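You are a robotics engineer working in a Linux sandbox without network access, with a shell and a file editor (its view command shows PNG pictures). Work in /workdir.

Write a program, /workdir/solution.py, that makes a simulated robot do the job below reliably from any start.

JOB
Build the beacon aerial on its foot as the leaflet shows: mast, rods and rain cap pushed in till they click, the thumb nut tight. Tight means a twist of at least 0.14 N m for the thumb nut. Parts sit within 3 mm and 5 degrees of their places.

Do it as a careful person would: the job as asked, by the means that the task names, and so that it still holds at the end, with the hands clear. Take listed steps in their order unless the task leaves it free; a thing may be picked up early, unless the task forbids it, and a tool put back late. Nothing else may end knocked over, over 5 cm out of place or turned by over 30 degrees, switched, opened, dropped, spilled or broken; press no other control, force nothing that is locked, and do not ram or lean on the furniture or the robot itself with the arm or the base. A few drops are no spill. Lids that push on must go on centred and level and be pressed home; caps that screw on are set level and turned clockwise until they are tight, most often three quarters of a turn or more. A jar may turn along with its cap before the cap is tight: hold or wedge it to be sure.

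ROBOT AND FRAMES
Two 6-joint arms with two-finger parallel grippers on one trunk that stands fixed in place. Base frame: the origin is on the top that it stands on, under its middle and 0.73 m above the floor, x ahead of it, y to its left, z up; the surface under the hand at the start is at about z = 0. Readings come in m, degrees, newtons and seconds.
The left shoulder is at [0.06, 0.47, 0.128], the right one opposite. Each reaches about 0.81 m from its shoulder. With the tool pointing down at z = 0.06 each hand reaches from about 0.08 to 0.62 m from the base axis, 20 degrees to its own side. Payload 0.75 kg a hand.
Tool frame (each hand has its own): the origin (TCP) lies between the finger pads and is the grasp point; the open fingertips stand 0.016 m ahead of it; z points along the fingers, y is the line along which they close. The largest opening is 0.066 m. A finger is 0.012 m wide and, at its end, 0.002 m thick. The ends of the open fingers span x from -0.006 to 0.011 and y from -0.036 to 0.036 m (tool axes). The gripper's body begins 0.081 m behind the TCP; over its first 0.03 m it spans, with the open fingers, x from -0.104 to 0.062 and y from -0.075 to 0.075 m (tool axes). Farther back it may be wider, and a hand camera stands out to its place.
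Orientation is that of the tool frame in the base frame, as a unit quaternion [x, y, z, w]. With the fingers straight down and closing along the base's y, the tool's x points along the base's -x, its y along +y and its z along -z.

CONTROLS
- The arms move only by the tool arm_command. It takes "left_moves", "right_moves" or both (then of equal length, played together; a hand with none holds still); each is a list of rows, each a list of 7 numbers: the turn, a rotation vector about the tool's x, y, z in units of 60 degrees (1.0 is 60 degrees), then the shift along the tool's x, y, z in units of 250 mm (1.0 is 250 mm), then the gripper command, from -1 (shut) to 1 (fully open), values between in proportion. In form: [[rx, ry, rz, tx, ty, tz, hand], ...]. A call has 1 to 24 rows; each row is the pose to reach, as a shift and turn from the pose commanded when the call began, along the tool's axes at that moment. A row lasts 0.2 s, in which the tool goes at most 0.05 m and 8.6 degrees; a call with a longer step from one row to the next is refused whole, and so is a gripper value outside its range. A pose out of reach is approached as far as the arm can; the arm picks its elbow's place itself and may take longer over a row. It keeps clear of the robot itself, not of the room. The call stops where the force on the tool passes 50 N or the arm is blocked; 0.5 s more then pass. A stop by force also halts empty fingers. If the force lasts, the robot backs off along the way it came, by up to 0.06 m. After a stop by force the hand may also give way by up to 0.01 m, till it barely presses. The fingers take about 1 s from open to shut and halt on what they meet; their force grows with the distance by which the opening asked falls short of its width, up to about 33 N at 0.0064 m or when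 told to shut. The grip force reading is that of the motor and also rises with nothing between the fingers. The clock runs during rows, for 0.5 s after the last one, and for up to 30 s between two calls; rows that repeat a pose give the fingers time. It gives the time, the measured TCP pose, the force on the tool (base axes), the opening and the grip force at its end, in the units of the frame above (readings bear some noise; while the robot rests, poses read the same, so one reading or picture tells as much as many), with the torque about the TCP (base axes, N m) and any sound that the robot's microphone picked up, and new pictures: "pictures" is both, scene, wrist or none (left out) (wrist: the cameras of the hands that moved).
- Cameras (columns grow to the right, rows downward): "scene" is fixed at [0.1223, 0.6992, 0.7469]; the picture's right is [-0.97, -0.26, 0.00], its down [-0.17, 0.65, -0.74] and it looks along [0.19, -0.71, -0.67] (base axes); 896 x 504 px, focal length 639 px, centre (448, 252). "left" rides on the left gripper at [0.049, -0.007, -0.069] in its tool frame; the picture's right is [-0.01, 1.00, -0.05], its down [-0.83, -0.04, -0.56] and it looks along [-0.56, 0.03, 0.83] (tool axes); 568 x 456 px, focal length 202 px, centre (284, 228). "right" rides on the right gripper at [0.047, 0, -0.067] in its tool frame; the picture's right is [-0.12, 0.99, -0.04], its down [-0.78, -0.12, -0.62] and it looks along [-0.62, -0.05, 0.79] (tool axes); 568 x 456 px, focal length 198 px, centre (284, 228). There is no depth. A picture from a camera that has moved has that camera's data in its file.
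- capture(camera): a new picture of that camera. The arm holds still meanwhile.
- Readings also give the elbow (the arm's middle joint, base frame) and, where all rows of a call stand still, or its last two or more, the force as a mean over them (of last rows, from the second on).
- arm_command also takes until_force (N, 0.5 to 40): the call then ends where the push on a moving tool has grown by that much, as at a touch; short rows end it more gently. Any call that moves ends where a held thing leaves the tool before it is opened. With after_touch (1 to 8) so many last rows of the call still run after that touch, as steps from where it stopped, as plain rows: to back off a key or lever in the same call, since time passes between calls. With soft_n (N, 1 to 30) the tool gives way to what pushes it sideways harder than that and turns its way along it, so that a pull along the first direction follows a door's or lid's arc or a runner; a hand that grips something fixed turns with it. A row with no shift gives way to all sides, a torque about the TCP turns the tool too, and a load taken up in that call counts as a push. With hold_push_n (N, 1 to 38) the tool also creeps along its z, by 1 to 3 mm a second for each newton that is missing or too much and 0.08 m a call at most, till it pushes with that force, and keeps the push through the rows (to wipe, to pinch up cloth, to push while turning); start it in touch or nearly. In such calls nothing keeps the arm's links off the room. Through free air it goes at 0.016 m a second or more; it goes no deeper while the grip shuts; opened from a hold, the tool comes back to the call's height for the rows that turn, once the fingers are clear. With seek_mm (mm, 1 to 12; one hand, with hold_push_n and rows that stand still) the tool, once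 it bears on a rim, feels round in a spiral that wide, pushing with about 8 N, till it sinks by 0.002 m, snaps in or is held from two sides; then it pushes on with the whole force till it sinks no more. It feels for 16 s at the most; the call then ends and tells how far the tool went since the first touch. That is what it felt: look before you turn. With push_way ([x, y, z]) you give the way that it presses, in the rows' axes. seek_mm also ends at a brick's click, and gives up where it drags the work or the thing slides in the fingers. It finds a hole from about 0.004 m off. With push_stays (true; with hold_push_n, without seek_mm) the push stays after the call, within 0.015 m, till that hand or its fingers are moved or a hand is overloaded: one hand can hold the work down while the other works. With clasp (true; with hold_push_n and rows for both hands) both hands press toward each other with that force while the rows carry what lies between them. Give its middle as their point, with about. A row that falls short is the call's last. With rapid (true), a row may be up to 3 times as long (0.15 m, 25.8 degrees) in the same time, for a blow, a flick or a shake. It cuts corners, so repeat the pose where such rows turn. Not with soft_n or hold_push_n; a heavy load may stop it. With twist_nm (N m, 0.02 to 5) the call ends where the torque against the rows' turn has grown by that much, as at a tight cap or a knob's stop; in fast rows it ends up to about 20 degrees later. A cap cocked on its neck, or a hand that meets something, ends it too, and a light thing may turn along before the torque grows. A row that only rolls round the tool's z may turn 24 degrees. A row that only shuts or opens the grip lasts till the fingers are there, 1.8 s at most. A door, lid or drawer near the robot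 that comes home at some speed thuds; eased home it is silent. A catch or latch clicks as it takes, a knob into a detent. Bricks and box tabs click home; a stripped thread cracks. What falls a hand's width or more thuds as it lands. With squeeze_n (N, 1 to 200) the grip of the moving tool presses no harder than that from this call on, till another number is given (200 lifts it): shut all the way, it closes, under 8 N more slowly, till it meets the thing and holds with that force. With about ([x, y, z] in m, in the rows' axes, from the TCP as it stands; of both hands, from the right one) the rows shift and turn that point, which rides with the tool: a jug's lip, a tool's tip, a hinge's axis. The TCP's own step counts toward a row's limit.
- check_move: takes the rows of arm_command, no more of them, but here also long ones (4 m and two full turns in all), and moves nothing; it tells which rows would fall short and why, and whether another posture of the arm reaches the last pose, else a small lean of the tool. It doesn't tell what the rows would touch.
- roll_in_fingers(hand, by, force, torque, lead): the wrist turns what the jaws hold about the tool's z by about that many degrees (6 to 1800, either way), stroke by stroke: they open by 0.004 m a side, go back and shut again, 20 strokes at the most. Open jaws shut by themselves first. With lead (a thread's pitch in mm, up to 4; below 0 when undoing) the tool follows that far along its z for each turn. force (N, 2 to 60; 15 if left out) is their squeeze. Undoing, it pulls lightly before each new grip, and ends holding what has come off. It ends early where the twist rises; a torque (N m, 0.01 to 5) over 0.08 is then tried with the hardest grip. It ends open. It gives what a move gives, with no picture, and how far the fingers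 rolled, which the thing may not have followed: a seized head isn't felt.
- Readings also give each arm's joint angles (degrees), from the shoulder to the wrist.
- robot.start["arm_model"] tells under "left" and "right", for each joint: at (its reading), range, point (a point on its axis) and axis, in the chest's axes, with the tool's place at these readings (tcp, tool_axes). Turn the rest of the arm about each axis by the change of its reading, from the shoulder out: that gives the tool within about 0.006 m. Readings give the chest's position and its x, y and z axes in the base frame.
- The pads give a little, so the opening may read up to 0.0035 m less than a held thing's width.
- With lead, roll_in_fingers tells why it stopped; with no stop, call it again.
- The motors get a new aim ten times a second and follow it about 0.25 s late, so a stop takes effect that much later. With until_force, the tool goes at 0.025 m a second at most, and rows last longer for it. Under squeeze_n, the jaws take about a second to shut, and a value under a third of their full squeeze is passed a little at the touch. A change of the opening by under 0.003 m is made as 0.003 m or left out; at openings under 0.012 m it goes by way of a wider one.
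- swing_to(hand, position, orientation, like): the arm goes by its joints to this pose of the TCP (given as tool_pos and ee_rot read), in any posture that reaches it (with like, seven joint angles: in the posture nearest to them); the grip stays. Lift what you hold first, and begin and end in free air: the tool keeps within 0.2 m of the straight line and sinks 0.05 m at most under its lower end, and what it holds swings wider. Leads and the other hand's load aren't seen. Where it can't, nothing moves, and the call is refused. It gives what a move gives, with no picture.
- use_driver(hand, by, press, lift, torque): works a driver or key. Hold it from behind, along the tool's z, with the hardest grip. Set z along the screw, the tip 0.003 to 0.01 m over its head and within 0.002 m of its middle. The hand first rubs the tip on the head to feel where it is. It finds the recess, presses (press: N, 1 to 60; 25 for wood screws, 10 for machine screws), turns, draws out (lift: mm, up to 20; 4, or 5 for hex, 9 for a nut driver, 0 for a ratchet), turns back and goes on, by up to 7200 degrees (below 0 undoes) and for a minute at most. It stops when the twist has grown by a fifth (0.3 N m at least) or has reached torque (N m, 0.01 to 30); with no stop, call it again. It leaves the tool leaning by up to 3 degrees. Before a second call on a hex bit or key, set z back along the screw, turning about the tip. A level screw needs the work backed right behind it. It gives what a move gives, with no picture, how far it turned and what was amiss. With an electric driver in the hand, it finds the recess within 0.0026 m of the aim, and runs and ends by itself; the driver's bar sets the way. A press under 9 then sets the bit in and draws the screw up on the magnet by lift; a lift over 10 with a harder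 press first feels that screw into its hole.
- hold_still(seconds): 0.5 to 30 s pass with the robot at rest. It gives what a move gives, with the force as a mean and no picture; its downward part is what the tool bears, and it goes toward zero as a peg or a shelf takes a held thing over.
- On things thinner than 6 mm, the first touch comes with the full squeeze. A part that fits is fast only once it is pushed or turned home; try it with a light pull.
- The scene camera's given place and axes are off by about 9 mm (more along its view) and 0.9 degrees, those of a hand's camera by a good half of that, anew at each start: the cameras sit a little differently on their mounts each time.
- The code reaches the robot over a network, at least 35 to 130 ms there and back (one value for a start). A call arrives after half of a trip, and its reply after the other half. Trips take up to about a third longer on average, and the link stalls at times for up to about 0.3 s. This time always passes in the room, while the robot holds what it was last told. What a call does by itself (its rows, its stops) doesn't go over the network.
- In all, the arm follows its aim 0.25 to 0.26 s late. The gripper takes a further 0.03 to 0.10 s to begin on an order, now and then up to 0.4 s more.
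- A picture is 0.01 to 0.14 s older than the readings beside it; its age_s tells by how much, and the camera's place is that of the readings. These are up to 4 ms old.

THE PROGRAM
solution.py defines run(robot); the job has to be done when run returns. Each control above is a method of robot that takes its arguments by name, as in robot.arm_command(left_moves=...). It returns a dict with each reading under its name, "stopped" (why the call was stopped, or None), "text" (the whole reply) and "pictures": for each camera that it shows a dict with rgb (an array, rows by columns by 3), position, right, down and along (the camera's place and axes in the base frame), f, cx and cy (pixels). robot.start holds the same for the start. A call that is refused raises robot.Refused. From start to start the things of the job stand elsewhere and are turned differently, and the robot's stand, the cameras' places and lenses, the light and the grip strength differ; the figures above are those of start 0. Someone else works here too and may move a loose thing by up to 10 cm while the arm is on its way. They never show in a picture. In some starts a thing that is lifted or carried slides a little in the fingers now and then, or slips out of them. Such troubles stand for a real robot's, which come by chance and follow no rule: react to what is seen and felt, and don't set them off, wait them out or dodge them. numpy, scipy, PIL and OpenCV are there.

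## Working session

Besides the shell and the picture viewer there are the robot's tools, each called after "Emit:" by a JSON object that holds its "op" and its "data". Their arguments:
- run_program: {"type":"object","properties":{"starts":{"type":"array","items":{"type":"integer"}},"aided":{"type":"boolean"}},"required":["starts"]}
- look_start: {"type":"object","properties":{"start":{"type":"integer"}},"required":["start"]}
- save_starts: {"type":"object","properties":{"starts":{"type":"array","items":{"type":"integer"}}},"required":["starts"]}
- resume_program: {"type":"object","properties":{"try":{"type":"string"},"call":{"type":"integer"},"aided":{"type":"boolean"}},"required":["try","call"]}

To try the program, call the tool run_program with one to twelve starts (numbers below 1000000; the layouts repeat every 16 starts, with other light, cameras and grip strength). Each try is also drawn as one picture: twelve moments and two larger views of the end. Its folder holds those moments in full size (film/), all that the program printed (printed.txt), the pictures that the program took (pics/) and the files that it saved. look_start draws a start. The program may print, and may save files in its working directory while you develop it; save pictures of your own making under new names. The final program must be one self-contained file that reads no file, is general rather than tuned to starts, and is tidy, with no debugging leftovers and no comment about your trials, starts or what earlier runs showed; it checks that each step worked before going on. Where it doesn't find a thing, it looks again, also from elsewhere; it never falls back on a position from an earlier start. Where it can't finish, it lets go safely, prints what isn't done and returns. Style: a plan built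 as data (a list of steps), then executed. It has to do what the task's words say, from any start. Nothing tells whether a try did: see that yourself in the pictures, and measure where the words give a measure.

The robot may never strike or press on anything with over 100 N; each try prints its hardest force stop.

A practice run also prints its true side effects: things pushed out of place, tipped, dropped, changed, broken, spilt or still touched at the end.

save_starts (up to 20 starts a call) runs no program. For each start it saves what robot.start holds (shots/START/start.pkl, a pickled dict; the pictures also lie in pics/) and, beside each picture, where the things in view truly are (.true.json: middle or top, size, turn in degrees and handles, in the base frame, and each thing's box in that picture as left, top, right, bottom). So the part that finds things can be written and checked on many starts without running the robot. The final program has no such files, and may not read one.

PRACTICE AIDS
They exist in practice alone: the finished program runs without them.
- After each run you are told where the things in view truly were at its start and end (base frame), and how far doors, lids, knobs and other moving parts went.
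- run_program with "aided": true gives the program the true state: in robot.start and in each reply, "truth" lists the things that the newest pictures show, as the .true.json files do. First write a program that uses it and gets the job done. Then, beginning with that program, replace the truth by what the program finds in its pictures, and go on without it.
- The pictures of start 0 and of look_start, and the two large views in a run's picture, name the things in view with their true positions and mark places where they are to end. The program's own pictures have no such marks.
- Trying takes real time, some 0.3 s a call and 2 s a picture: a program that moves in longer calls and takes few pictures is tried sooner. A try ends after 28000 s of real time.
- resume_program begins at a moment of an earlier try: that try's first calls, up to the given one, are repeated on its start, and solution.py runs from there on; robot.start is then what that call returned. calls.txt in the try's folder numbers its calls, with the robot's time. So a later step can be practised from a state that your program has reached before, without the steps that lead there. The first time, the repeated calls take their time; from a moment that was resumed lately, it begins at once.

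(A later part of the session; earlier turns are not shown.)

```bash
cd /workdir; ls runs/002_start0 runs/002_start0/pics; cut -c1-900 runs/002_start0/printed.txt | head -70; head -5 runs/002_start0/calls.txt
```

```text
runs/002_start0:
calls.txt
film
film.png
pics
printed.txt
solution.py

runs/002_start0/pics:
000_left.json
000_left.png
000_right.json
000_right.png
000_scene.json
000_scene.png
062_left.json
062_left.png
062_scene.json
062_scene.png
064_left.json
064_left.png
064_scene.json
064_scene.png
066_left.json
066_left.png
066_scene.json
066_scene.png
068_left.json
068_left.png
068_scene.json
068_scene.png
069_left.json
069_left.png
/workdir/runs/002_start0 ['.link', 'solution.py', 'printed.txt', 'pics']
go n 4 err mm [ 0.4 -0.3  5.5] deg [-0.46 -0.34 -0.23] F [0.1, -0.3, 1.4] T [0.09, 0.03, -0.01] [50.9, 10.8, 0.0, 88.2, 0.0, 80.6, 50.7] t 1.4 real 0.89
{'stopped': None, 'text': "time_s: 1.4\nleft_tool_pos: [0.3204, 0.1497, 0.1655]\nleft_ee_rot: [0.002, 1.0, -0.004, 0.003]\nleft_wrist_force: [0.1, -0.3, 1.4]\nleft_torque: [0.09, 0.03, -0.01]\nleft_width: 0.0659\nleft_grasp_force: 0.1\nleft_joint angles: [50.9, 10.8, 0.0, 88.2, 0.0, 80.6, 50.7]\nleft_elbow: [0.1321, 0.3809, 0.412]\nright_tool_pos: [0.3462, -0.0706, 0.2454]\nright_ee_rot: [-0.002, 1.0, -0.008, -0.006]\nright_wrist_force: [2.5, 4.3, 2.7]\nright_torque: [-0.13, 0.06, -0.02]\nright_width: 0.0659\nright_grasp_force: 0.0\nright_joint angles: [54.4, 32.4, 0.0, 39.0, 0.1, 109.7, 54.2]\nright_elbow: [0.1829, -0.298, 0.349]\nleft joints allow a turn about the tool's z of: [220.0, -120.0]\nchest position: [-0.0, -0.0001, 0.1283]\nchest axes: [[1.0, 0.0, 0.0], [0.0, 1.0, 0.0], [0.0, 0.0, 1.0]]", 'time_s': 1.4, 'left_tool_pos': [0.3204, 0.1497, 0.1655], 'left_ee_rot': [0.002, 1.0, -0
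go n 1 err mm [ 0.3 -0.5  0. ] deg [-0.11 -0.11  0.34] F [0.8, -0.6, 2.1] T [0.05, 0.08, -0.05] [50.9, 11.3, 0.0, 88.5, 0.0, 80.1, 51.1] t 2.1 real 0.49
go n 1 err mm [ 0.3 -0.5 -2.7] deg [0.23 0.23 0.11] F [-0.2, 1.5, 0.5] T [-0.05, -0.04, 0.02] [50.9, 11.5, 0.0, 88.6, 0.1, 80.1, 51.0] t 2.9 real 0.47
go n 1 err mm [-0.2  0.2 -3.1] deg [0.34 0.34 0.  ] F [2.2, -1.3, 1.0] T [0.04, 0.05, 0.02] [50.9, 11.5, 0.0, 88.7, 0.0, 80.2, 50.9] t 3.6 real 0.50
step [2. 0. 0.] -> [ 0.  -0.1 -0.3] F [1.0, -0.5, -0.5] [50.9, 11.5, 0.0, 88.7, 0.0, 80.1, 50.6]
step [2. 0. 0.] -> [0.2 0.2 0. ] F [-1.5, 2.1, -0.7] [50.9, 11.5, 0.0, 88.7, 0.0, 80.1, 50.4]
step [2. 0. 0.] -> [1.8 1.2 0.5] F [-2.5, 3.0, -0.7] [50.6, 11.5, 0.0, 88.7, 0.0, 80.1, 50.2]
step [2. 0. 0.] -> [ 3.  -0.4  1.3] F [-2.4, 3.7, -1.3] [50.3, 11.8, 0.0, 88.1, 0.0, 80.4, 49.9]
step [2. 0. 0.] -> [ 1.3 -0.2 -0.3] F [-3.8, 2.9, -1.3] [50.2, 12.0, 0.0, 87.8, 0.0, 80.4, 49.7]
step [2. 0. 0.] -> [ 2.1  0.  -0.1] F [-2.8, 3.1, -1.7] [49.9, 12.3, 0.0, 87.4, 0.0, 80.5, 49.5]
step [2. 0. 0.] -> [ 2.7  0.3 -0.5] F [-2.9, 2.9, -2.5] [49.7, 12.6, 0.0, 87.1, 0.0, 80.6, 49.2]
step [2. 0. 0.] -> [ 1.4 -0.2 -0.4] F [-3.3, 3.6, -1.2] [49.5, 12.8, 0.0, 86.9, 0.0, 80.6, 49.1]
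step [-2.  0.  0.] -> [0.5 0.4 0.3] F [-0.7, 0.4, 0.6] [49.4, 12.8, 0.0, 86.8, 0.0, 80.7, 49.0]
step [-2.  0.  0.] -> [ 0.  -0.1  0. ] F [1.6, -2.2, 1.4] [49.4, 12.8, 0.0, 86.8, 0.0, 80.7, 49.0]
step [-2.  0.  0.] -> [-1.3 -0.7 -0.2] F [1.6, -2.1, 1.1] [49.6, 12.8, 0.0, 86.9, 0.0, 80.7, 49.2]
step [-2.  0.  0.] -> [-2.4  0.8 -2.4] F [2.6, -2.7, 1.2] [49.8, 12.8, 0.0, 87.4, 0.0, 80.6, 49.4]
step [-2.  0.  0.] -> [-2.   0.1 -2.7] F [3.2, -4.4, -0.3] [50.0, 12.8, 0.0, 87.8, 0.0, 80.4, 49.6]
step [-2.  0.  0.] -> [-2.2  0.4  0. ] F [3.3, -4.0, 1.4] [50.2, 12.6, 0.0, 88.2, 0.0, 80.4, 49.8]
step [-2.  0.  0.] -> [-1.5  0.2  0.3] F [3.0, -3.0, 0.0] [50.3, 12.3, 0.0, 88.5, 0.0, 80.3, 50.0]
step [-2.  0.  0.] -> [-2.3 -0.9  0.1] F [3.9, -4.2, 0.1] [50.7, 12.2, 0.0, 88.7, 0.0, 80.3, 50.3]
step [0. 2. 0.] -> [-1.1  1.2 -0.1] F [3.8, -4.2, 0.2] [50.7, 11.9, 0.0, 89.1, 0.0, 80.2, 50.3]
step [0. 2. 0.] -> [-0.8  1.2  0.1] F [3.5, -4.7, 0.8] [50.7, 11.6, 0.0, 89.5, 0.0, 80.1, 50.3]
step [0. 2. 0.] -> [-0.9  1.2  0.1] F [3.2, -4.3, -0.6] [50.7, 11.3, 0.0, 89.9, 0.0, 80.0, 50.3]
step [0. 2. 0.] -> [-0.3  2.  -0.5] F [4.0, -4.0, -0.2] [50.5, 11.0, 0.0, 90.4, 0.0, 79.7, 50.1]
step [0. 2. 0.] -> [0.  2.4 0.5] F [3.4, -4.8, 0.8] [50.3, 10.6, 0.0, 90.8, 0.0, 79.7, 49.9]
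step [0. 2. 0.] -> [ 1.2  2.3 -0.7] F [3.6, -2.8, 1.2] [50.0, 10.5, 0.0, 91.2, 0.0, 79.5, 49.6]
step [0. 2. 0.] -> [ 0.3  1.7 -0.2] F [3.3, -4.6, 0.2] [49.8, 10.2, 0.0, 91.5, 0.0, 79.3, 49.3]
step [0. 2. 0.] -> [-0.2  2.   0.6] F [2.9, -3.7, 1.2] [49.6, 9.9, 0.0, 91.9, 0.0, 79.3, 49.2]
step [ 0. -2.  0.] -> [ 0.3  0.2 -0.1] F [0.5, -1.4, -1.5] [49.6, 9.9, 0.0, 91.9, 0.0, 79.3, 49.1]
step [ 0. -2.  0.] -> [-1.1 -1.   0.1] F [-1.2, 0.4, -1.9] [49.7, 9.9, 0.0, 91.9, 0.0, 79.3, 49.3]
step [ 0. -2.  0.] -> [ 0.1 -1.3  1.6] F [-1.2, 2.3, -2.0] [49.9, 9.9, 0.0, 91.6, 0.0, 79.4, 49.4]
step [ 0. -2.  0.] -> [ 0.3 -1.3  1.2] F [-2.1, 2.1, -1.0] [50.0, 9.9, 0.0, 91.3, 0.0, 79.4, 49.6]
step [ 0. -2.  0.] -> [-1.5 -2.   1.7] F [-2.1, 3.1, -1.2] [50.3, 9.9, 0.0, 91.0, 0.0, 79.6, 50.0]
step [ 0. -2.  0.] -> [ 0.  -2.3  0.9] F [-3.2, 3.2, -1.8] [50.5, 10.1, 0.0, 90.5, 0.0, 79.8, 50.2]
step [ 0. -2.  0.] -> [-0.2 -1.7  0. ] F [-3.5, 3.5, -0.8] [50.6, 10.4, 0.0, 90.2, 0.0, 79.9, 50.3]
step [ 0. -2.  0.] -> [ 0.2 -2.   0.1] F [-2.5, 4.2, -1.1] [50.8, 10.7, 0.0, 89.7, 0.0, 80.0, 50.5]
step [0. 0. 2.] -> [ 0.5 -0.5  0.7] F [-3.3, 3.0, -2.1] [50.8, 10.8, 0.0, 89.4, 0.0, 80.2, 50.5]
step [0. 0. 2.] -> [ 0.2 -0.1  1.6] F [-2.8, 2.9, -1.8] [50.8, 10.8, 0.0, 89.1, 0.0, 80.6, 50.5]
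step [0. 0. 2.] -> [ 0.5 -0.4  2.8] F [-2.7, 4.2, -1.2] [50.8, 10.8, 0.0, 88.5, 0.0, 81.1, 50.5]
step [0. 0. 2.] -> [0.  0.2 1. ] F [-2.5, 2.9, -1.2] [50.8, 10.8, 0.0, 88.3, 0.0, 81.4, 50.5]
step [0. 0. 2.] -> [ 0.  -0.2  2.4] F [-2.6, 2.8, -2.1] [50.8, 10.8, 0.0, 87.9, 0.0, 81.9, 50.5]
step [0. 0. 2.] -> [ 0.1 -0.3  1. ] F [-2.3, 3.0, -2.0] [50.8, 10.8, 0.0, 87.7, 0.0, 82.2, 50.5]
step [0. 0. 2.] -> [-0.1  0.2  1.5] F [-1.3, 1.6, -2.1] [50.8, 10.8, 0.0, 87.4, 0.0, 82.5, 50.5]
step [0. 0. 2.] -> [0.2 0.  1.8] F [-1.3, 3.4, -2.3] [50.8, 10.8, 0.0, 87.1, 0.0, 82.8, 50.5]
step [ 0.  0. -2.] -> [0.  0.  0.1] F [-1.0, 1.3, -0.2] [50.8, 10.8, 0.0, 87.0, 0.0, 82.9, 50.5]
step [ 0.  0. -2.] -> [ 0.8 -1.2 -0.2] F [0.4, 0.8, 0.5] [50.8, 10.8, 0.0, 87.0, 0.0, 82.5, 50.5]
step [ 0.  0. -2.] -> [ 0.1 -0.3 -1.3] F [1.0, 0.0, 1.9] [50.8, 10.8, 0.0, 87.3, 0.0, 82.1, 50.5]
step [ 0.  0. -2.] -> [ 0.   0.3 -1.8] F [1.1, -1.3, 1.8] [50.8, 10.8, 0.0, 87.7, 0.0, 81.7, 50.5]
step [ 0.  0. -2.] -> [ 0.1 -0.4 -1.1] F [1.0, -0.9, 1.4] [50.8, 10.8, 0.0, 87.9, 0.0, 81.4, 50.5]
step [ 0.  0. -2.] -> [ 0.2 -0.3 -0.3] F [0.4, -0.1, 2.8] [50.8, 10.8, 0.0, 87.9, 0.0, 81.2, 50.5]
step [ 0.  0. -2.] -> [-0.4  0.5 -2.5] F [1.2, -0.6, 2.1] [50.8, 10.8, 0.0, 88.4, 0.0, 80.7, 50.5]
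step [ 0.  0. -2.] -> [ 0.1 -0.2 -1.7] F [0.1, -0.8, 2.0] [50.8, 10.9, 0.0, 88.6, 0.0, 80.4, 50.5]
{'stopped': None, 'text': 'left hand would fall short: row 1 (row 1: the arm is stretched; short by 0.298 m and 0.0 degrees; no clear posture reaches the last pose from here)', 'left hand would fall short': 'row 1 (row 1: the arm is stretched; short by 0.298 m and 0.0 degrees; no clear posture reaches the last pose from here)', 'truth': [{'name': 'reflector hub', 'centre': [0.485, 0.046, 0.012], 'size': [0.049, 0.049, 0.026], 'yaw': -117.0, 'tilt': 0, 'foot_top_z': [0.0, 0.025]}, {'name': 'feed hub', 'centre': [0.221, 0.179, 0.015], 'size': [0.049, 0.049, 0.032], 'yaw': -105.0, 'tilt': 0, 'foot_top_z': [0.0, 0.031]}, {'name': 'aerial mast', 'centre': [0.445, -0.064, 0.079], 'size': [0.022, 0.022, 0.143], 'yaw': 28.0, 'tilt': 0, 'foot_top_z': [0.007, 0.151]}, {'name': 'reflector rod', 'centre': [0.443, 0.33, 0.023], 'size': [0.013, 0.013, 0.175], 'yaw': -116.0, 'tilt': 90, 'foot_top_z': [
go n 4 err mm [-2.2  1.9 -6.1] deg [ 0.46  0.34 -0.23] F [-2.3, 6.2, -1.9] T [-0.12, -0.02, -0.01] [59.3, 27.2, 0.0, 69.4, 0.0, 84.0, 59.1] t 41.3 real 0.87
go n 1 err mm [-0.4 -0.7  0.9] deg [0.23 0.11 0.23] F [-1.9, 2.0, 0.7] T [0.09, 0.06, -0.01] [59.3, 27.7, 0.0, 69.1, 0.0, 83.5, 59.5] t 42.1 real 1.20
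go n 8 err mm [ 9.9  7.4 -5.5] deg [0.88 0.15 3.79] F [-0.4, 7.5, -5.7] T [-0.05, 0.39, 0.31] [57.9, 27.7, 0.0, 68.4, -0.3, 84.7, 1.7] t 44.3 real 1.35
go n 1 err mm [12.7  4.3  1.3] deg [-0.29 -0.5   2.  ] F [5.6, 2.2, -2.7] T [-0.38, 0.59, 0.52] [57.8, 27.7, 0.0, 69.0, -0.3, 82.9, -0.2] t 45.0 real 1.25
go n 8 err mm [33.  23.  -8.3] deg [ 0.98 -0.1  12.02] F [16.9, 1.4, -5.2] T [0.3, 2.13, 1.63] [54.7, 27.7, 0.0, 68.9, -0.6, 84.2, -53.3] t 47.2 real 1.55
go n 2 err mm [30.9 23.7  2. ] deg [0.92 0.   9.48] F [-3.0, 4.5, -1.7] T [-0.04, 0.02, 0.02] [54.9, 27.4, 0.0, 69.4, -0.5, 84.0, -55.6] t 48.2 real 1.46
go n 9 err mm [22.  11.8 -7.2] deg [ 0.12 -0.59 41.58] F [-0.2, -0.5, -0.9] T [-0.13, -0.01, 0.03] [56.6, 27.7, 0.0, 68.7, -0.6, 83.6, -81.8] t 50.2 real 1.44
go n 6 err mm [12.1  2.6  2.3] deg [-0.7  -0.   30.38] F [-1.2, 2.0, -0.7] T [-0.12, 0.01, -0.04] [57.8, 27.7, 0.0, 68.7, 0.2, 82.8, -92.0] t 51.9 real 1.93
[{'name': 'reflector hub', 'centre': [0.485, 0.046, 0.012], 'size': [0.049, 0.049, 0.026], 'yaw': -117.0, 'tilt': 0, 'foot_top_z': [0.0, 0.025]}, {'name': 'feed hub', 'centre': [0.221, 0.179, 0.015], 'size': [0.049, 0.049, 0.032], 'yaw': -105.0, 'tilt': 0, 'foot_top_z': [0.0, 0.031]}, {'name': 'aerial mast', 'centre': [0.445, -0.064, 0.079], 'size': [0.022, 0.022, 0.143], 'yaw': 28.0, 'tilt': 0, 'foot_top_z': [0.007, 0.151]}, {'name': 'reflector rod', 'centre': [0.443, 0.33, 0.023], 'size': [0.013, 0.013, 0.175], 'yaw': -116.0, 'tilt': 90, 'foot_top_z': [0.017, 0.03]}, {'name': 'reflector rod', 'centre': [0.425, 0.294, 0.023], 'size': [0.013, 0.013, 0.175], 'yaw': -116.0, 'tilt': 90, 'foot_top_z': [0.017, 0.03]}, {'name': 'reflector rod', 'centre': [0.408, 0.259, 0.023], 'size': [0.013, 0.013, 0.175], 'yaw': -116.0, 'tilt': 90, 'foot_top_z': [0.017, 0.03]},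 {'name': 'reflector rod', 'cen
{'stopped': None, 'text': 'taken', 'taken': ''}
1 1.4 s arm_command
2 2.1 s arm_command
3 2.9 s arm_command
4 3.6 s arm_command
5 4.4 s arm_command
```

```bash
cd /workdir; cat > mont.py <<'E'
import sys,cv2,numpy as np,glob
def mont(ims,cols=3,scale=1.0,out='v/a.png'):
    ims=[cv2.imread(i) if isinstance(i,str) else i for i in ims]
    h=max(i.shape[0] for i in ims); w=max(i.shape[1] for i in ims)
    rows=-(-len(ims)//cols)
    M=np.zeros((rows*h,cols*w,3),np.uint8)
    for k,i in enumerate(ims): M[k//cols*h:k//cols*h+i.shape[0],k%cols*w:k%cols*w+i.shape[1]]=i
    if scale!=1: M=cv2.resize(M,None,fx=scale,fy=scale,interpolation=cv2.INTER_CUBIC if scale>1 else cv2.INTER_AREA)
    cv2.imwrite(out,M)
if __name__=='__main__':
    ims=[]
    for f in sys.argv[3:]:
        i=cv2.imread(f); cv2.putText(i,f.split('/')[-1][:-4],(3,14),0,.5,(0,255,255),1); ims.append(i)
    mont(ims,int(sys.argv[1]),float(sys.argv[2]))
E
P=runs/002_start0/pics; python3 mont.py 2 1.3 $P/062_left.png $P/064_left.png $P/066_left.png $P/068_left.png; cp v/a.png v/b.png;  python3 mont.py 2 .8 $P/062_scene.png $P/066_scene.png
```

```text
(no output)
```

View /workdir/v/b.png

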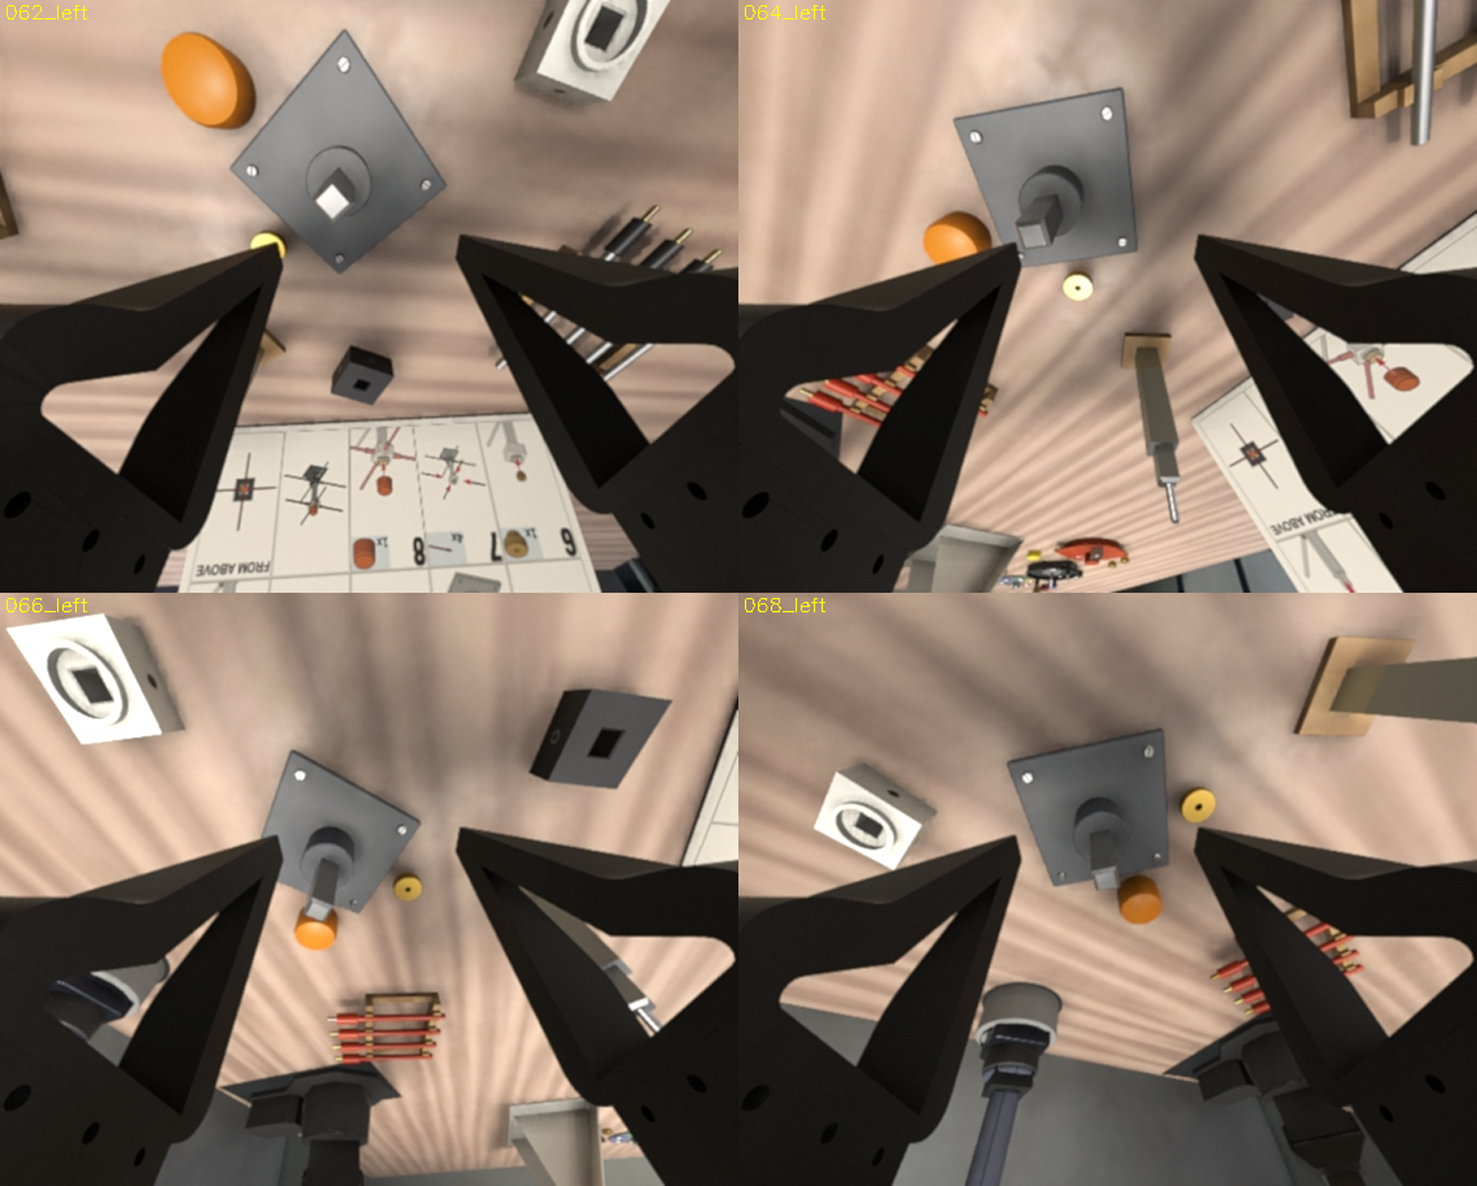

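View /workdir/v/a.png

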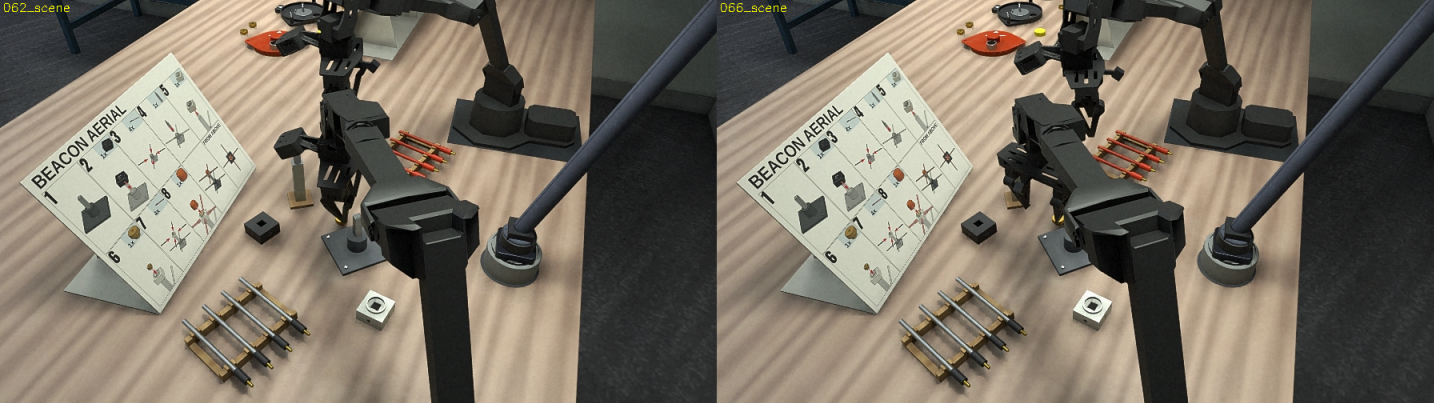

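```bash
cd /workdir; mkdir -p src; cat > src/geo.py <<'E'
import cv2
import numpy as np
from scipy.spatial.transform import Rotation

rad = np.radians
X, Y, Z = np.eye(3)
DOWN = np.diag([-1.0, 1.0, -1.0])


def turn(vector):
    return cv2.Rodrigues(np.asarray(vector, float))[0]


def turn_vector(matrix):
    return Rotation.from_matrix(matrix[:3, :3]).as_rotvec()


def pose(place=(0, 0, 0), axes=np.eye(3)):
    result = np.eye(4)
    result[:3, :3], result[:3, 3] = axes, place
    return result


def inverse(frame):
    return pose(-frame[:3, :3].T @ frame[:3, 3], frame[:3, :3].T)


def apply(frame, points):
    return np.asarray(points) @ frame[:3, :3].T + frame[:3, 3]


def norm(vectors):
    return np.linalg.norm(vectors, axis=-1)


def unit(vectors):
    return vectors / np.maximum(norm(vectors), 1e-12)[..., None]


def wrap(angle):
    return (angle + np.pi) % (2 * np.pi) - np.pi
E
cat > kin0.py <<'E'
L1,L2,L3,BEND=0.3059,0.3,0.1998,np.arctan(.2)
def shoulder(h): return np.array([.06,.47 if h=='left' else -.47,.128])
def fk(h,q,full=False):
    R=turn(Z*q[0]); p=shoulder(h); ax=[Z,R[:,1],R[:,1]]; pts=[p,p]
    p=p+R@turn(Y*(q[1]+BEND))@Z*L1; pts.append(p)
    R=R@turn(Y*(q[1]+q[2])); p=p+R[:,2]*L2; ax.append(R[:,2]); pts+=[p,p,p]
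    R=R@turn(Z*q[3]); ax.append(R[:,1]); R=R@turn(Y*q[4]); ax.append(R[:,2]); R=R@turn(Z*q[5])
    T=pose(p+R[:,2]*L3,R)
    if full:
        ax=np.array(ax); return T,np.vstack([np.cross(ax,T[:3,3]-np.array(pts)).T,ax.T])
    return T
def ik(h,T):
    w=T[:3,3]-T[:3,2]*L3-shoulder(h); d=norm(w)
    if d>L1+L2: return None
    q0=np.arctan2(w[1],w[0]); a=np.arccos((L1**2+d*d-L2**2)/(2*L1*d)); b=np.arccos((d*d-L1**2-L2**2)/(2*L1*L2))
    q1=np.arctan2(norm(w[:2]),w[2])-a-BEND; q2=b+BEND
    M=(turn(Z*q0)@turn(Y*(q1+q2))).T@T[:3,:3]
    return np.array([q0,q1,q2,np.arctan2(M[1,2],M[0,2]),np.arccos(M[2,2]),np.arctan2(M[2,1],-M[2,0])])
def readpose(r,h): return pose(r[h+'_tool_pos'],Rotation.from_quat(r[h+'_ee_rot']).as_matrix())
E
cat > exp1.py <<'E'
import pickle
FOOT={0.2993:(0.3,0.042),0.3301:(0.307,-0.094),0.4027:(0.277,-0.015),0.3996:(0.315,0.033)}
def run(robot):
    LOG=[]; cmd={}
    foot=np.array([*FOOT[robot.start['left_tool_pos'][0]],0])
    def log(h,r,tag):
        r=dict(r); LOG.append(dict(h=h,r=r,cmd=cmd[h].copy(),tag=tag))
        if r['stopped']: print(r['stopped'])
    def swing(h,T):
        r=robot.swing_to(hand=h,position=T[:3,3].tolist(),orientation=Rotation.from_matrix(T[:3,:3]).as_quat().tolist()); cmd[h]=T; log(h,r,'swing')
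    def go(h,T,tag,pic=None,g=1,still=2):
        q0,q1=ik(h,cmd[h]),ik(h,T)
        n=1
        while True:
            P=[fk(h,q0+(q1-q0)*i/n) for i in range(n+1)]
            if all(norm(a[:3,3]-b[:3,3])<.045 and norm(turn_vector(inverse(a)@b))<rad(8.3) for a,b in zip(P,P[1:])): break
            n+=1
        P=P[1:]+[P[-1]]*still
        while P:
            c,P=P[:18],P[18:]
            rows=[[*(turn_vector(inverse(cmd[h])@p)/rad(60)).tolist(),*((inverse(cmd[h])@p)[:3,3]/.25).tolist(),g] for p in c]
            r=robot.arm_command(**{h+'_moves':rows},**({'pictures':pic} if pic and not P else {})); cmd[h]=c[-1]
        log(h,r,tag)
    park={'left':pose((.32,.42,.26),DOWN),'right':pose((.32,-.42,.26),DOWN)}
    for h in park: swing(h,park[h])
    rng=np.random.default_rng(1)
    for h in park:
        sg=1 if h=='left' else -1
        for g in (1,0.3,-.4,-1,1): go(h,cmd[h],'fing','both' if g==-1 else 'wrist',g=g,still=5)
        k=0; Ts=[]
        while len(Ts)<22:
            p=foot+[rng.uniform(-.12,.08),sg*rng.uniform(-.04,.2),rng.uniform(.17,.24)]
            R=turn([*rng.normal(0,rad(12),2),0])@turn(Z*rad(rng.uniform(-200,80))*sg)@DOWN
            T=pose(p,R); q=ik(h,T)
            if q is None or q[2]<rad(28) or q[4]>rad(120) or abs(q[5])>rad(150): continue
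            c=apply(inverse(T),foot)-[.048,0,-.068]; u=c[1]/(c@[-.58,0,.81]); v=(c@[-.81,0,-.58])/(c@[-.58,0,.81])
            if abs(u)>.8 or not -.7<v<-.25: continue
            Ts.append((q[5]+rng.normal(0,.4),T))
        for _,T in sorted(Ts,key=lambda t:t[0]): go(h,T,'view','wrist',still=3)
        T=pose(foot+[0,sg*.06,.17],DOWN); go(h,T,'view','wrist'); T=pose(foot+[0,sg*.04,.12],turn(Z*rad(40*sg))@DOWN)
        if h=='left':
            go(h,T,'view','wrist',still=4); q=ik(h,T)
            for s in [1]*8+[-1]*16+[1]*12:
                q=q+s*rad(np.array([.06,.15,.1,.1,.1,.1])); go(h,fk(h,q),'step','wrist',still=2)
        go(h,pose(cmd[h][:3,3]+[0,sg*.05,.06],cmd[h][:3,:3]),'up'); go(h,park[h],'park')
    pickle.dump(dict(start=robot.start,log=LOG),open('log.pkl','wb'))
E
cat src/geo.py kin0.py exp1.py > solution.py
```

```text
(no output)
```

Emit:
{"op": "run_program", "data": {"starts": [0,2], "aided": true}}

```text
start 0: the program ran to its end; ended at 180 s after 101 calls; force stops 0; side effects: none; picture: runs/003_start0/film.png
truly, at the start (base frame, m): reflector hub middle [0.485, 0.046, 0.012], turned -117.0 degrees; feed hub middle [0.221, 0.179, 0.015], turned -105.0 degrees; aerial mast middle [0.445, -0.064, 0.079], turned 28.0 degrees; reflector rod middle [0.443, 0.33, 0.023], turned -116.0 degrees; reflector rod middle [0.425, 0.294, 0.023], turned -116.0 degrees; reflector rod middle [0.408, 0.259, 0.023], turned -116.0 degrees; reflector rod middle [0.39, 0.223, 0.023], turned -116.0 degrees; dipole rod middle [0.256, -0.205, 0.023], turned -111.0 degrees; dipole rod middle [0.242, -0.242, 0.023], turned -111.0 degrees; dipole rod middle [0.227, -0.279, 0.023], turned -111.0 degrees; dipole rod middle [0.213,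 -0.316, 0.023], turned -111.0 degrees; thumb nut middle [0.34, -0.022, 0.007], turned -41.0 degrees; rain cap middle [0.242, -0.034, 0.015], turned 131.0 degrees; mast block middle [0.445, -0.064, 0.01], turned -61.0 degrees; reflector rod rack middle [0.427, 0.272, 0.012], turned -116.0 degrees; dipole rod rack middle [0.254, -0.268, 0.012], turned -111.0 degrees
truly, at the end (base frame, m): reflector hub middle [0.485, 0.046, 0.012], turned -117.0 degrees; feed hub middle [0.221, 0.179, 0.015], turned -105.0 degrees; aerial mast middle [0.445, -0.064, 0.079], turned 28.0 degrees; reflector rod middle [0.443, 0.33, 0.023], turned -116.0 degrees; reflector rod middle [0.425, 0.294, 0.023], turned -116.0 degrees; reflector rod middle [0.408, 0.259, 0.023], turned -116.0 degrees; reflector rod middle [0.39, 0.223, 0.023], turned -116.0 degrees; dipole rod middle [0.256, -0.205, 0.023], turned -111.0 degrees; dipole rod middle [0.242, -0.242, 0.023], turned -111.0 degrees; dipole rod middle [0.227, -0.279, 0.023], turned -111.0 degrees; dipole rod middle [0.213, -0.316, 0.023], turned -111.0 degrees; thumb nut middle [0.34, -0.022, 0.007], turned -41.0 degrees; rain cap middle [0.242, -0.034, 0.015], turned 131.0 degrees; dipole rod rack middle [0.254, -0.268, 0.012], turned -111.0 degrees; reflector rod rack middle [0.427, 0.272, 0.012], turned -116.0 degrees

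start 2: the program ran to its end; ended at 186 s after 101 calls; force stops 0; side effects: none; picture: runs/003_start2/film.png
truly, at the start (base frame, m): reflector hub middle [0.102, 0.291, 0.004], turned 155.0 degrees; feed hub middle [0.508, 0.064, 0.007], turned -81.0 degrees; aerial mast middle [0.399, -0.071, 0.07], turned 122.0 degrees; reflector rod middle [0.406, 0.305, 0.015], turned -127.0 degrees; reflector rod middle [0.382, 0.274, 0.015], turned -127.0 degrees; reflector rod middle [0.358, 0.242, 0.015], turned -127.0 degrees; reflector rod middle [0.334, 0.211, 0.015], turned -127.0 degrees; dipole rod middle [0.308, -0.313, 0.015], turned -81.0 degrees; dipole rod middle [0.314, -0.352, 0.015], turned -81.0 degrees; dipole rod middle [0.321, -0.391, 0.015], turned -81.0 degrees; dipole rod middle [0.327, -0.43, 0.015], turned -81.0 degrees; thumb nut middle [0.095, 0.188, -0.001], turned 33.0 degrees; rain cap middle [0.27, 0.1, 0.006], turned -47.0 degrees; mast block middle [0.399, -0.071, 0.002], turned -49.0 degrees; reflector rod rack middle [0.379, 0.251, 0.003], turned -127.0 degrees; leaflet middle [0.655, 0.022, 0.124], turned -92.0 degrees
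truly, at the end (base frame, m): reflector hub middle [0.102, 0.291, 0.004], turned 155.0 degrees; feed hub middle [0.508, 0.064, 0.007], turned -81.0 degrees; aerial mast middle [0.399, -0.071, 0.07], turned 122.0 degrees; reflector rod middle [0.406, 0.305, 0.015], turned -127.0 degrees; reflector rod middle [0.382, 0.274, 0.015], turned -127.0 degrees; reflector rod middle [0.358, 0.242, 0.015], turned -127.0 degrees; reflector rod middle [0.334, 0.211, 0.015], turned -127.0 degrees; dipole rod middle [0.308, -0.313, 0.015], turned -81.0 degrees; dipole rod middle [0.314, -0.352, 0.015], turned -81.0 degrees; dipole rod middle [0.321, -0.391, 0.015], turned -81.0 degrees; dipole rod middle [0.327, -0.43, 0.015], turned -81.0 degrees; thumb nut middle [0.095, 0.188, -0.001], turned 33.0 degrees; rain cap middle [0.27, 0.1, 0.006], turned -47.0 degrees; dipole rod rack middle [0.338, -0.368, 0.003], turned -81.0 degrees; reflector rod rack middle [0.379, 0.251, 0.003], turned -127.0 degrees; mast block middle [0.399, -0.071, 0.002], turned -49.0 degrees
```

Emit:
{"op": "save_starts", "data": {"starts": [16,17,32,25,28,44]}}

```text
shots/16: start.pkl, pics/000_scene.true.json, pics/000_right.true.json, pics/000_left.true.json
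shots/17: start.pkl, pics/000_scene.true.json, pics/000_right.true.json, pics/000_left.true.json
shots/32: start.pkl, pics/000_scene.true.json, pics/000_right.true.json, pics/000_left.true.json
shots/25: start.pkl, pics/000_scene.true.json, pics/000_right.true.json, pics/000_left.true.json
shots/28: start.pkl, pics/000_scene.true.json, pics/000_right.true.json, pics/000_left.true.json
shots/44: start.pkl, pics/000_scene.true.json, pics/000_right.true.json, pics/000_left.true.json
```

```bash
cd /workdir; python3 -c "
import json,pickle,numpy as np
for i in [0,16,32,1,17,9,25,12,28,44]:
    T={}
    for c in ['scene','left','right']:
        for t in json.load(open(f'shots/{i}/pics/000_{c}.true.json'))['things']:
            T[(t['name'],tuple(t['centre']))]=t
    s=pickle.load(open(f'shots/{i}/start.pkl','rb'))
    print(i,'cam',s['pictures']['scene']['position'],'L',s['left_tool_pos'],[t['size'][2] for t in T.values() if t['name']=='reflector rod'][:1])
    print('   ','; '.join('%s %.2f,%.2f y%d'%(t['name'].replace('reflector','rf').replace('dipole','dp'),*t['centre'][:2],t['yaw']) for k,t in sorted(T.items()) if not t['name'].endswith('rod') and t['name']!='mast block'))
"
cat > an1.py <<'E'
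exec(open('src/geo.py').read()+open('kin0.py').read())
import pickle,sys
np.set_printoptions(precision=2,suppress=True,linewidth=200)
L=pickle.load(open('runs/003_start0/log.pkl','rb'))['log']
E=[];TA=[]
for k,l in enumerate(L):
    h,r=l['h'],l['r']; q=ik(h,readpose(r,h)); qc=ik(h,l['cmd']); J=fk(h,q,1)[1]
    tau=J.T@np.r_[r[h+'_wrist_force'],r[h+'_torque']]
    if h=='left': E.append(np.degrees(qc-q));TA.append(tau)
    if k<12 or l['tag']=='step': print(h[0],l['tag'],np.degrees(q),np.degrees(qc-q),tau,r[h+'_width'])
E=np.array(E);TA=np.array(TA)
for j in range(6): print(j,np.polyfit(E[:,j],TA[:,j],1),np.corrcoef(E[:,j],TA[:,j])[0,1].round(2))
E
python3 an1.py
```

```text
0 cam [0.1223 0.6992 0.7469] L [0.2993, 0.1874, 0.2484] [0.175]
    aerial mast 0.45,-0.06 y28; dp rod rack 0.25,-0.27 y-111; feed hub 0.22,0.18 y-105; rain cap 0.24,-0.03 y131; rf hub 0.48,0.05 y-117; rf rod rack 0.43,0.27 y-116; thumb nut 0.34,-0.02 y-41
16 cam [-0.0713  0.5055  0.8515] L [0.3113, 0.1652, 0.2476] [0.175]
    aerial mast 0.45,-0.06 y28; dp rod rack 0.25,-0.27 y-111; feed hub 0.22,0.18 y-105; rain cap 0.24,-0.03 y131; rf hub 0.48,0.05 y-117; rf rod rack 0.43,0.27 y-116; thumb nut 0.34,-0.02 y-41
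32 cam [0.1035 0.7703 0.6359] L [0.2951, 0.1945, 0.3012] [0.175]
    aerial mast 0.45,-0.06 y28; dp rod rack 0.25,-0.27 y-111; feed hub 0.22,0.18 y-105; rain cap 0.24,-0.03 y131; rf hub 0.48,0.05 y-117; rf rod rack 0.43,0.27 y-116; thumb nut 0.34,-0.02 y-41
1 cam [0.15   0.623  0.7319] L [0.3301, 0.1218, 0.2463] [0.176]
    aerial mast 0.44,-0.22 y154; dp rod rack 0.24,-0.30 y-74; feed hub 0.35,-0.42 y119; rain cap 0.25,-0.04 y-124; rf hub 0.53,-0.02 y-170; rf rod rack 0.45,0.22 y-99; thumb nut 0.47,-0.06 y-3
17 cam [-0.3654 -0.3636  0.6367] L [0.3384, 0.0972, 0.2461] [0.176]
    aerial mast 0.44,-0.22 y154; dp rod rack 0.24,-0.30 y-74; feed hub 0.35,-0.42 y119; rain cap 0.25,-0.04 y-124; rf hub 0.53,-0.02 y-170; rf rod rack 0.45,0.22 y-99; thumb nut 0.47,-0.06 y-3
9 cam [0.1634 0.757  0.4189] L [0.3477, 0.0573, 0.2445] [0.168]
    aerial mast 0.48,-0.32 y-123; dp rod rack 0.28,-0.39 y-93; feed hub 0.23,-0.10 y35; rain cap 0.50,-0.04 y24; rf hub 0.55,-0.14 y-30; rf rod rack 0.30,0.14 y-54; thumb nut 0.41,-0.04 y143
25 cam [0.2694 0.7859 0.3528] L [0.3449, 0.0705, 0.2448] [0.168]
    aerial mast 0.48,-0.32 y-123; dp rod rack 0.28,-0.39 y-93; feed hub 0.23,-0.10 y35; rain cap 0.50,-0.04 y24; rf hub 0.55,-0.14 y-30; rf rod rack 0.30,0.14 y-54; thumb nut 0.41,-0.04 y143
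12 cam [ 0.04   -0.775   0.4546] L [0.3397, 0.2429, 0.2433] [0.177]
    aerial mast 0.43,-0.07 y21; dp rod rack 0.25,-0.26 y-92; feed hub 0.23,0.17 y63; rain cap 0.37,-0.14 y-24; rf hub 0.39,0.12 y-147; rf rod rack 0.31,0.30 y-82; thumb nut 0.24,0.05 y20
28 cam [ 0.1061 -0.7746  0.5069] L [0.3743, 0.2793, 0.2432] [0.177]
    aerial mast 0.43,-0.07 y21; dp rod rack 0.25,-0.26 y-92; feed hub 0.23,0.17 y63; rain cap 0.37,-0.14 y-24; rf hub 0.39,0.12 y-147; rf rod rack 0.31,0.30 y-82; thumb nut 0.24,0.05 y20
44 cam [-0.2982 -0.5908  1.0792] L [0.3376, 0.2463, 0.2432] [0.177]
    aerial mast 0.43,-0.07 y21; dp rod rack 0.25,-0.26 y-92; feed hub 0.23,0.17 y63; rain cap 0.37,-0.14 y-24; rf hub 0.39,0.12 y-147; rf rod rack 0.31,0.30 y-82; thumb nut 0.24,0.05 y20
l swing [-10.88 -16.63 102.32   0.05  95.26 -10.87] [-0.01 -1.05  0.05 -0.05  0.05 -0.01] [ 0.   -0.02 -0.99  0.04 -0.67 -0.01] 0.0659
r swing [ 11.01 -16.84 102.46   0.09  95.41  11.25] [-0.12 -0.84 -0.1  -0.09 -0.09 -0.36] [ 0.06 -0.03 -1.03  0.06 -0.5  -0.  ] 0.0659
l fing [-10.87 -16.58 102.33   0.03  95.31 -10.86] [-0.02 -1.1   0.04 -0.03  0.   -0.02] [-0.1   0.04 -1.14 -0.03 -0.77 -0.01] 0.0659
l fing [-10.91 -16.78 102.47   0.05  95.26 -10.91] [ 0.02 -0.9  -0.1  -0.05  0.06  0.02] [ 0.05 -0.28 -1.27  0.05 -0.56  0.02] 0.0428
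l fing [-10.86 -16.96 102.55  -0.04  95.22 -10.87] [-0.02 -0.73 -0.18  0.04  0.1  -0.02] [-0.1   0.14 -0.78 -0.12 -0.55 -0.02] 0.0202
l fing [-10.83 -16.89 102.61  -0.06  95.21 -10.83] [-0.06 -0.79 -0.24  0.06  0.11 -0.05] [-0.    0.26 -0.93 -0.02 -0.63 -0.02] 0.0
l fing [-10.83 -16.89 102.61  -0.06  95.21 -10.83] [-0.06 -0.79 -0.24  0.06  0.11 -0.05] [-0.22  0.07 -0.62 -0.17 -0.43  0.01] 0.0655
l view [ -77.46   31.91   47.94   22.87  102.9  -141.73] [ 0.33 -0.74 -0.44 -0.02  0.05 -0.22] [ 0.39  0.53  1.5  -0.16  1.23  0.01] 0.0655
l view [ -71.71    8.6    86.88    4.44   70.34 -139.75] [ 0.04 -1.73 -0.06 -0.06  0.16  0.03] [-0.21 -0.23 -1.54 -0.01 -0.98  0.01] 0.0655
l view [ -52.03   36.35   45.76   -5.4   106.83 -123.57] [-0.12 -0.92  0.29 -0.27 -0.53  0.37] [-0.25  0.56  1.69 -0.    1.39 -0.01] 0.0655
l view [-55.45   8.52  87.02  -2.58  79.37 -89.81] [ 0.25 -1.79  0.26  0.03 -0.3   0.46] [ 0.47  0.04 -1.32  0.14 -0.91 -0.01] 0.0655
l view [ -65.49   -7.38   99.81   -2.58   80.84 -100.32] [-0.13 -1.38  0.12 -0.04  0.16 -0.23] [-0.12 -0.22 -1.5  -0.12 -0.97  0.01] 0.0655
l step [-58.03  21.48  81.91  -0.11  77.22 -97.88] [-0.17 -0.28 -0.03  0.21  0.06 -0.28] [ 0.24 -0.61 -0.64  0.13 -0.16 -0.  ] 0.0655
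l step [-58.08  21.51  82.24   0.22  77.26 -98.12] [-0.06 -0.16 -0.26 -0.02  0.11  0.06] [ 0.09 -0.74 -0.59 -0.03 -0.02 -0.03] 0.0655
l step [-58.1   21.68  82.23   0.27  77.32 -98.15] [ 0.02 -0.18 -0.15  0.03  0.15  0.19] [ 0.03 -0.78 -0.62  0.04 -0.12  0.01] 0.0655
l step [-58.05  21.7   82.38   0.2   77.4  -98.09] [ 0.03 -0.06 -0.2   0.2   0.17  0.23] [ 0.41 -0.75 -0.45  0.13  0.01  0.  ] 0.0655
l step [-58.09  22.16  82.67   0.54  77.64 -97.73] [ 0.13 -0.36 -0.39 -0.04  0.04 -0.03] [ 0.05 -0.36 -0.53  0.06 -0.18  0.02] 0.0655
l step [-58.12  22.14  83.08   0.54  77.25 -97.76] [ 0.21 -0.19 -0.7   0.06  0.52  0.1 ] [-0.22 -0.83 -0.71 -0.15 -0.03 -0.04] 0.0655
l step [-58.08  22.35  83.13   0.56  77.56 -97.62] [ 0.24 -0.26 -0.65  0.14  0.31  0.06] [-0.07  0.16  0.8  -0.05  0.5  -0.01] 0.0655
l step [-57.92  22.57  83.06   0.9   77.82 -97.44] [ 0.14 -0.33 -0.48 -0.1   0.16 -0.02] [-0.38 -0.33  0.55 -0.19  0.51  0.02] 0.0655
l step [-57.94  22.62  83.01   0.81  77.95 -97.43] [ 0.1  -0.52 -0.53 -0.11 -0.08 -0.13] [-0.14  0.06  0.67 -0.05  0.51 -0.03] 0.0655
l step [-57.93  22.63  82.99   0.77  77.86 -97.78] [ 0.03 -0.68 -0.61 -0.17 -0.08  0.11] [-0.22  0.22  0.95 -0.09  0.68 -0.01] 0.0655
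l step [-57.95  22.62  82.9    0.49  77.78 -97.84] [-0.01 -0.82 -0.62  0.01 -0.11  0.08] [0.06 0.59 1.35 0.06 0.76 0.02] 0.0655
l step [-57.96  22.56  82.96   0.53  77.42 -97.96] [-0.06 -0.91 -0.78 -0.13  0.15  0.1 ] [0.29 0.9  0.54 0.16 0.03 0.02] 0.0655
l step [-57.91  22.64  82.75   0.41  77.57 -97.89] [-0.17 -1.14 -0.67 -0.11 -0.1  -0.07] [0.1  0.65 1.03 0.1  0.4  0.03] 0.0655
l step [-58.    22.54  82.88   0.48  77.29 -97.89] [-0.14 -1.2  -0.9  -0.28  0.08 -0.17] [0.22 0.63 0.81 0.14 0.31 0.01] 0.0655
l step [-58.14  22.58  82.62   0.42  77.29 -98.01] [-0.06 -1.38 -0.74 -0.32 -0.02 -0.15] [-0.19  1.06  0.54 -0.05 -0.05  0.02] 0.0655
l step [-58.11  22.58  82.63   0.14  77.1  -97.91] [-0.15 -1.53 -0.85 -0.14  0.07 -0.35] [ 0.65  0.5   0.21  0.29 -0.   -0.  ] 0.0655
l step [-58.13  22.67  82.42   0.03  77.24 -97.9 ] [-0.19 -1.77 -0.74 -0.13 -0.17 -0.46] [-0.38  1.02  0.67 -0.13  0.06  0.02] 0.0655
l step [-58.14  22.55  82.55  -0.28  76.95 -98.31] [-0.25 -1.8  -0.97  0.08  0.02 -0.15] [ 0.07  1.22  0.24  0.08 -0.35  0.03] 0.0655
l step [-58.26  22.4   82.39  -0.25  76.9  -98.59] [-0.18 -1.8  -0.9  -0.05 -0.03  0.03] [ 0.43  0.54 -0.24  0.13 -0.38 -0.01] 0.0655
l step [-58.33  22.33  82.28  -0.41  76.88 -98.62] [-0.17 -1.88 -0.9   0.01 -0.11 -0.05] [-0.45  0.81  0.18 -0.13 -0.25  0.03] 0.0655
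l step [-58.34  22.07  82.17  -0.51  76.8  -98.72] [-0.22 -1.77 -0.89  0.01 -0.13 -0.04] [ 0.04  0.78 -0.19 -0.   -0.45 -0.  ] 0.0655
l step [-58.44  22.05  81.9   -0.49  76.61 -98.93] [-0.18 -1.9  -0.72 -0.11 -0.04  0.07] [ 0.19  0.75 -0.07  0.07 -0.35 -0.01] 0.0655
l step [-58.47  21.94  81.86  -0.76  76.59 -99.  ] [-0.22 -1.94 -0.78  0.06 -0.11  0.04] [ 0.11  0.35 -0.54  0.07 -0.49 -0.  ] 0.0655
l step [-58.55  21.97  81.55  -0.67  76.73 -99.  ] [-0.19 -2.13 -0.57 -0.13 -0.35 -0.07] [ 0.37  1.43  0.53  0.19 -0.31 -0.01] 0.0655
l step [-58.55  21.9   81.6   -0.69  76.63 -98.99] [-0.14 -1.9  -0.52 -0.01 -0.16  0.03] [-0.19  0.31 -0.79 -0.05 -0.69  0.03] 0.0655
l step [-58.51  21.83  81.6   -0.74  76.48 -98.94] [-0.11 -1.68 -0.42  0.14  0.09  0.08] [-0.31  0.29 -0.74 -0.09 -0.79  0.02] 0.0655
l step [-58.54  21.88  81.51  -0.69  76.74 -98.72] [-0.03 -1.59 -0.23  0.19 -0.07 -0.04] [-0.02  0.   -0.84 -0.05 -0.71 -0.03] 0.0655
l step [-58.53  21.88  81.51  -0.69  76.74 -98.51] [ 0.03 -1.44 -0.13  0.29  0.03 -0.15] [ 0.02 -0.42 -1.57 -0.   -0.99 -0.02] 0.0655
l step [-58.56  21.84  81.59  -0.53  76.92 -98.57] [ 0.12 -1.24 -0.11  0.23 -0.04  0.01] [-0.39  0.32 -0.56 -0.18 -0.66  0.04] 0.0655
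l step [-58.41  21.88  81.58  -0.53  76.88 -98.53] [ 0.03 -1.13  0.    0.33  0.09  0.07] [ 0.34 -0.25 -0.98  0.09 -0.65 -0.03] 0.0655
l step [-58.44  21.86  81.64  -0.25  77.01 -98.52] [ 0.12 -0.97  0.04  0.15  0.06  0.16] [ 0.15 -0.02 -0.17  0.04 -0.16 -0.03] 0.0655
l step [-58.45  21.83  81.81   0.    76.94 -98.43] [ 0.19 -0.78 -0.03 -0.    0.23  0.17] [-0.17 -0.36 -0.82 -0.09 -0.49 -0.02] 0.0655
l step [-58.36  21.84  81.96   0.05  77.59 -98.36] [ 0.16 -0.64 -0.08  0.05 -0.32  0.2 ] [ 0.13  0.16  0.31  0.06  0.23 -0.  ] 0.0655
l step [-58.3   21.77  82.1    0.24  77.26 -98.34] [ 0.16 -0.42 -0.11 -0.04  0.11  0.28] [-0.27 -0.08  0.52 -0.15  0.39  0.  ] 0.0655
l step [-58.22  21.91  82.09   0.29  77.35 -98.27] [ 0.14 -0.41 -0.01  0.01  0.13  0.31] [ 0.02 -0.19  0.13  0.01  0.14 -0.04] 0.0655
l step [-58.1   21.98  82.4    0.27  77.44 -98.15] [ 0.08 -0.33 -0.22  0.13  0.14  0.29] [ 0.12 -0.78 -0.67  0.04 -0.09 -0.01] 0.0655
0 [0.13 0.01] 0.07
1 [-0.29 -0.13] -0.38
2 [-1.12 -0.63] -0.57
3 [-0.05 -0.  ] -0.08
4 [ 0.74 -0.17] 0.28
5 [-0.03 -0.  ] -0.27
```

```bash
cd /workdir; cat > an2.py <<'E'
import pickle,numpy as np,cv2
from mont import mont
ims=[]
for run in ['003_start0','003_start2']:
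    L=pickle.load(open(f'runs/{run}/log.pkl','rb'))['log']
    F=[l for l in L if l['tag']=='fing']
    for l in (F[7:9] if run[-1]=='0' else [F[0],F[3]]):
        im=l['r']['pictures'][l['h']]['rgb'][:,:,::-1]
        ims.append((255*(im/255.)**.5).astype(np.uint8)[130:])
mont(ims,2,1.6)
E
python3 an2.py
```

```text
(no output)
```

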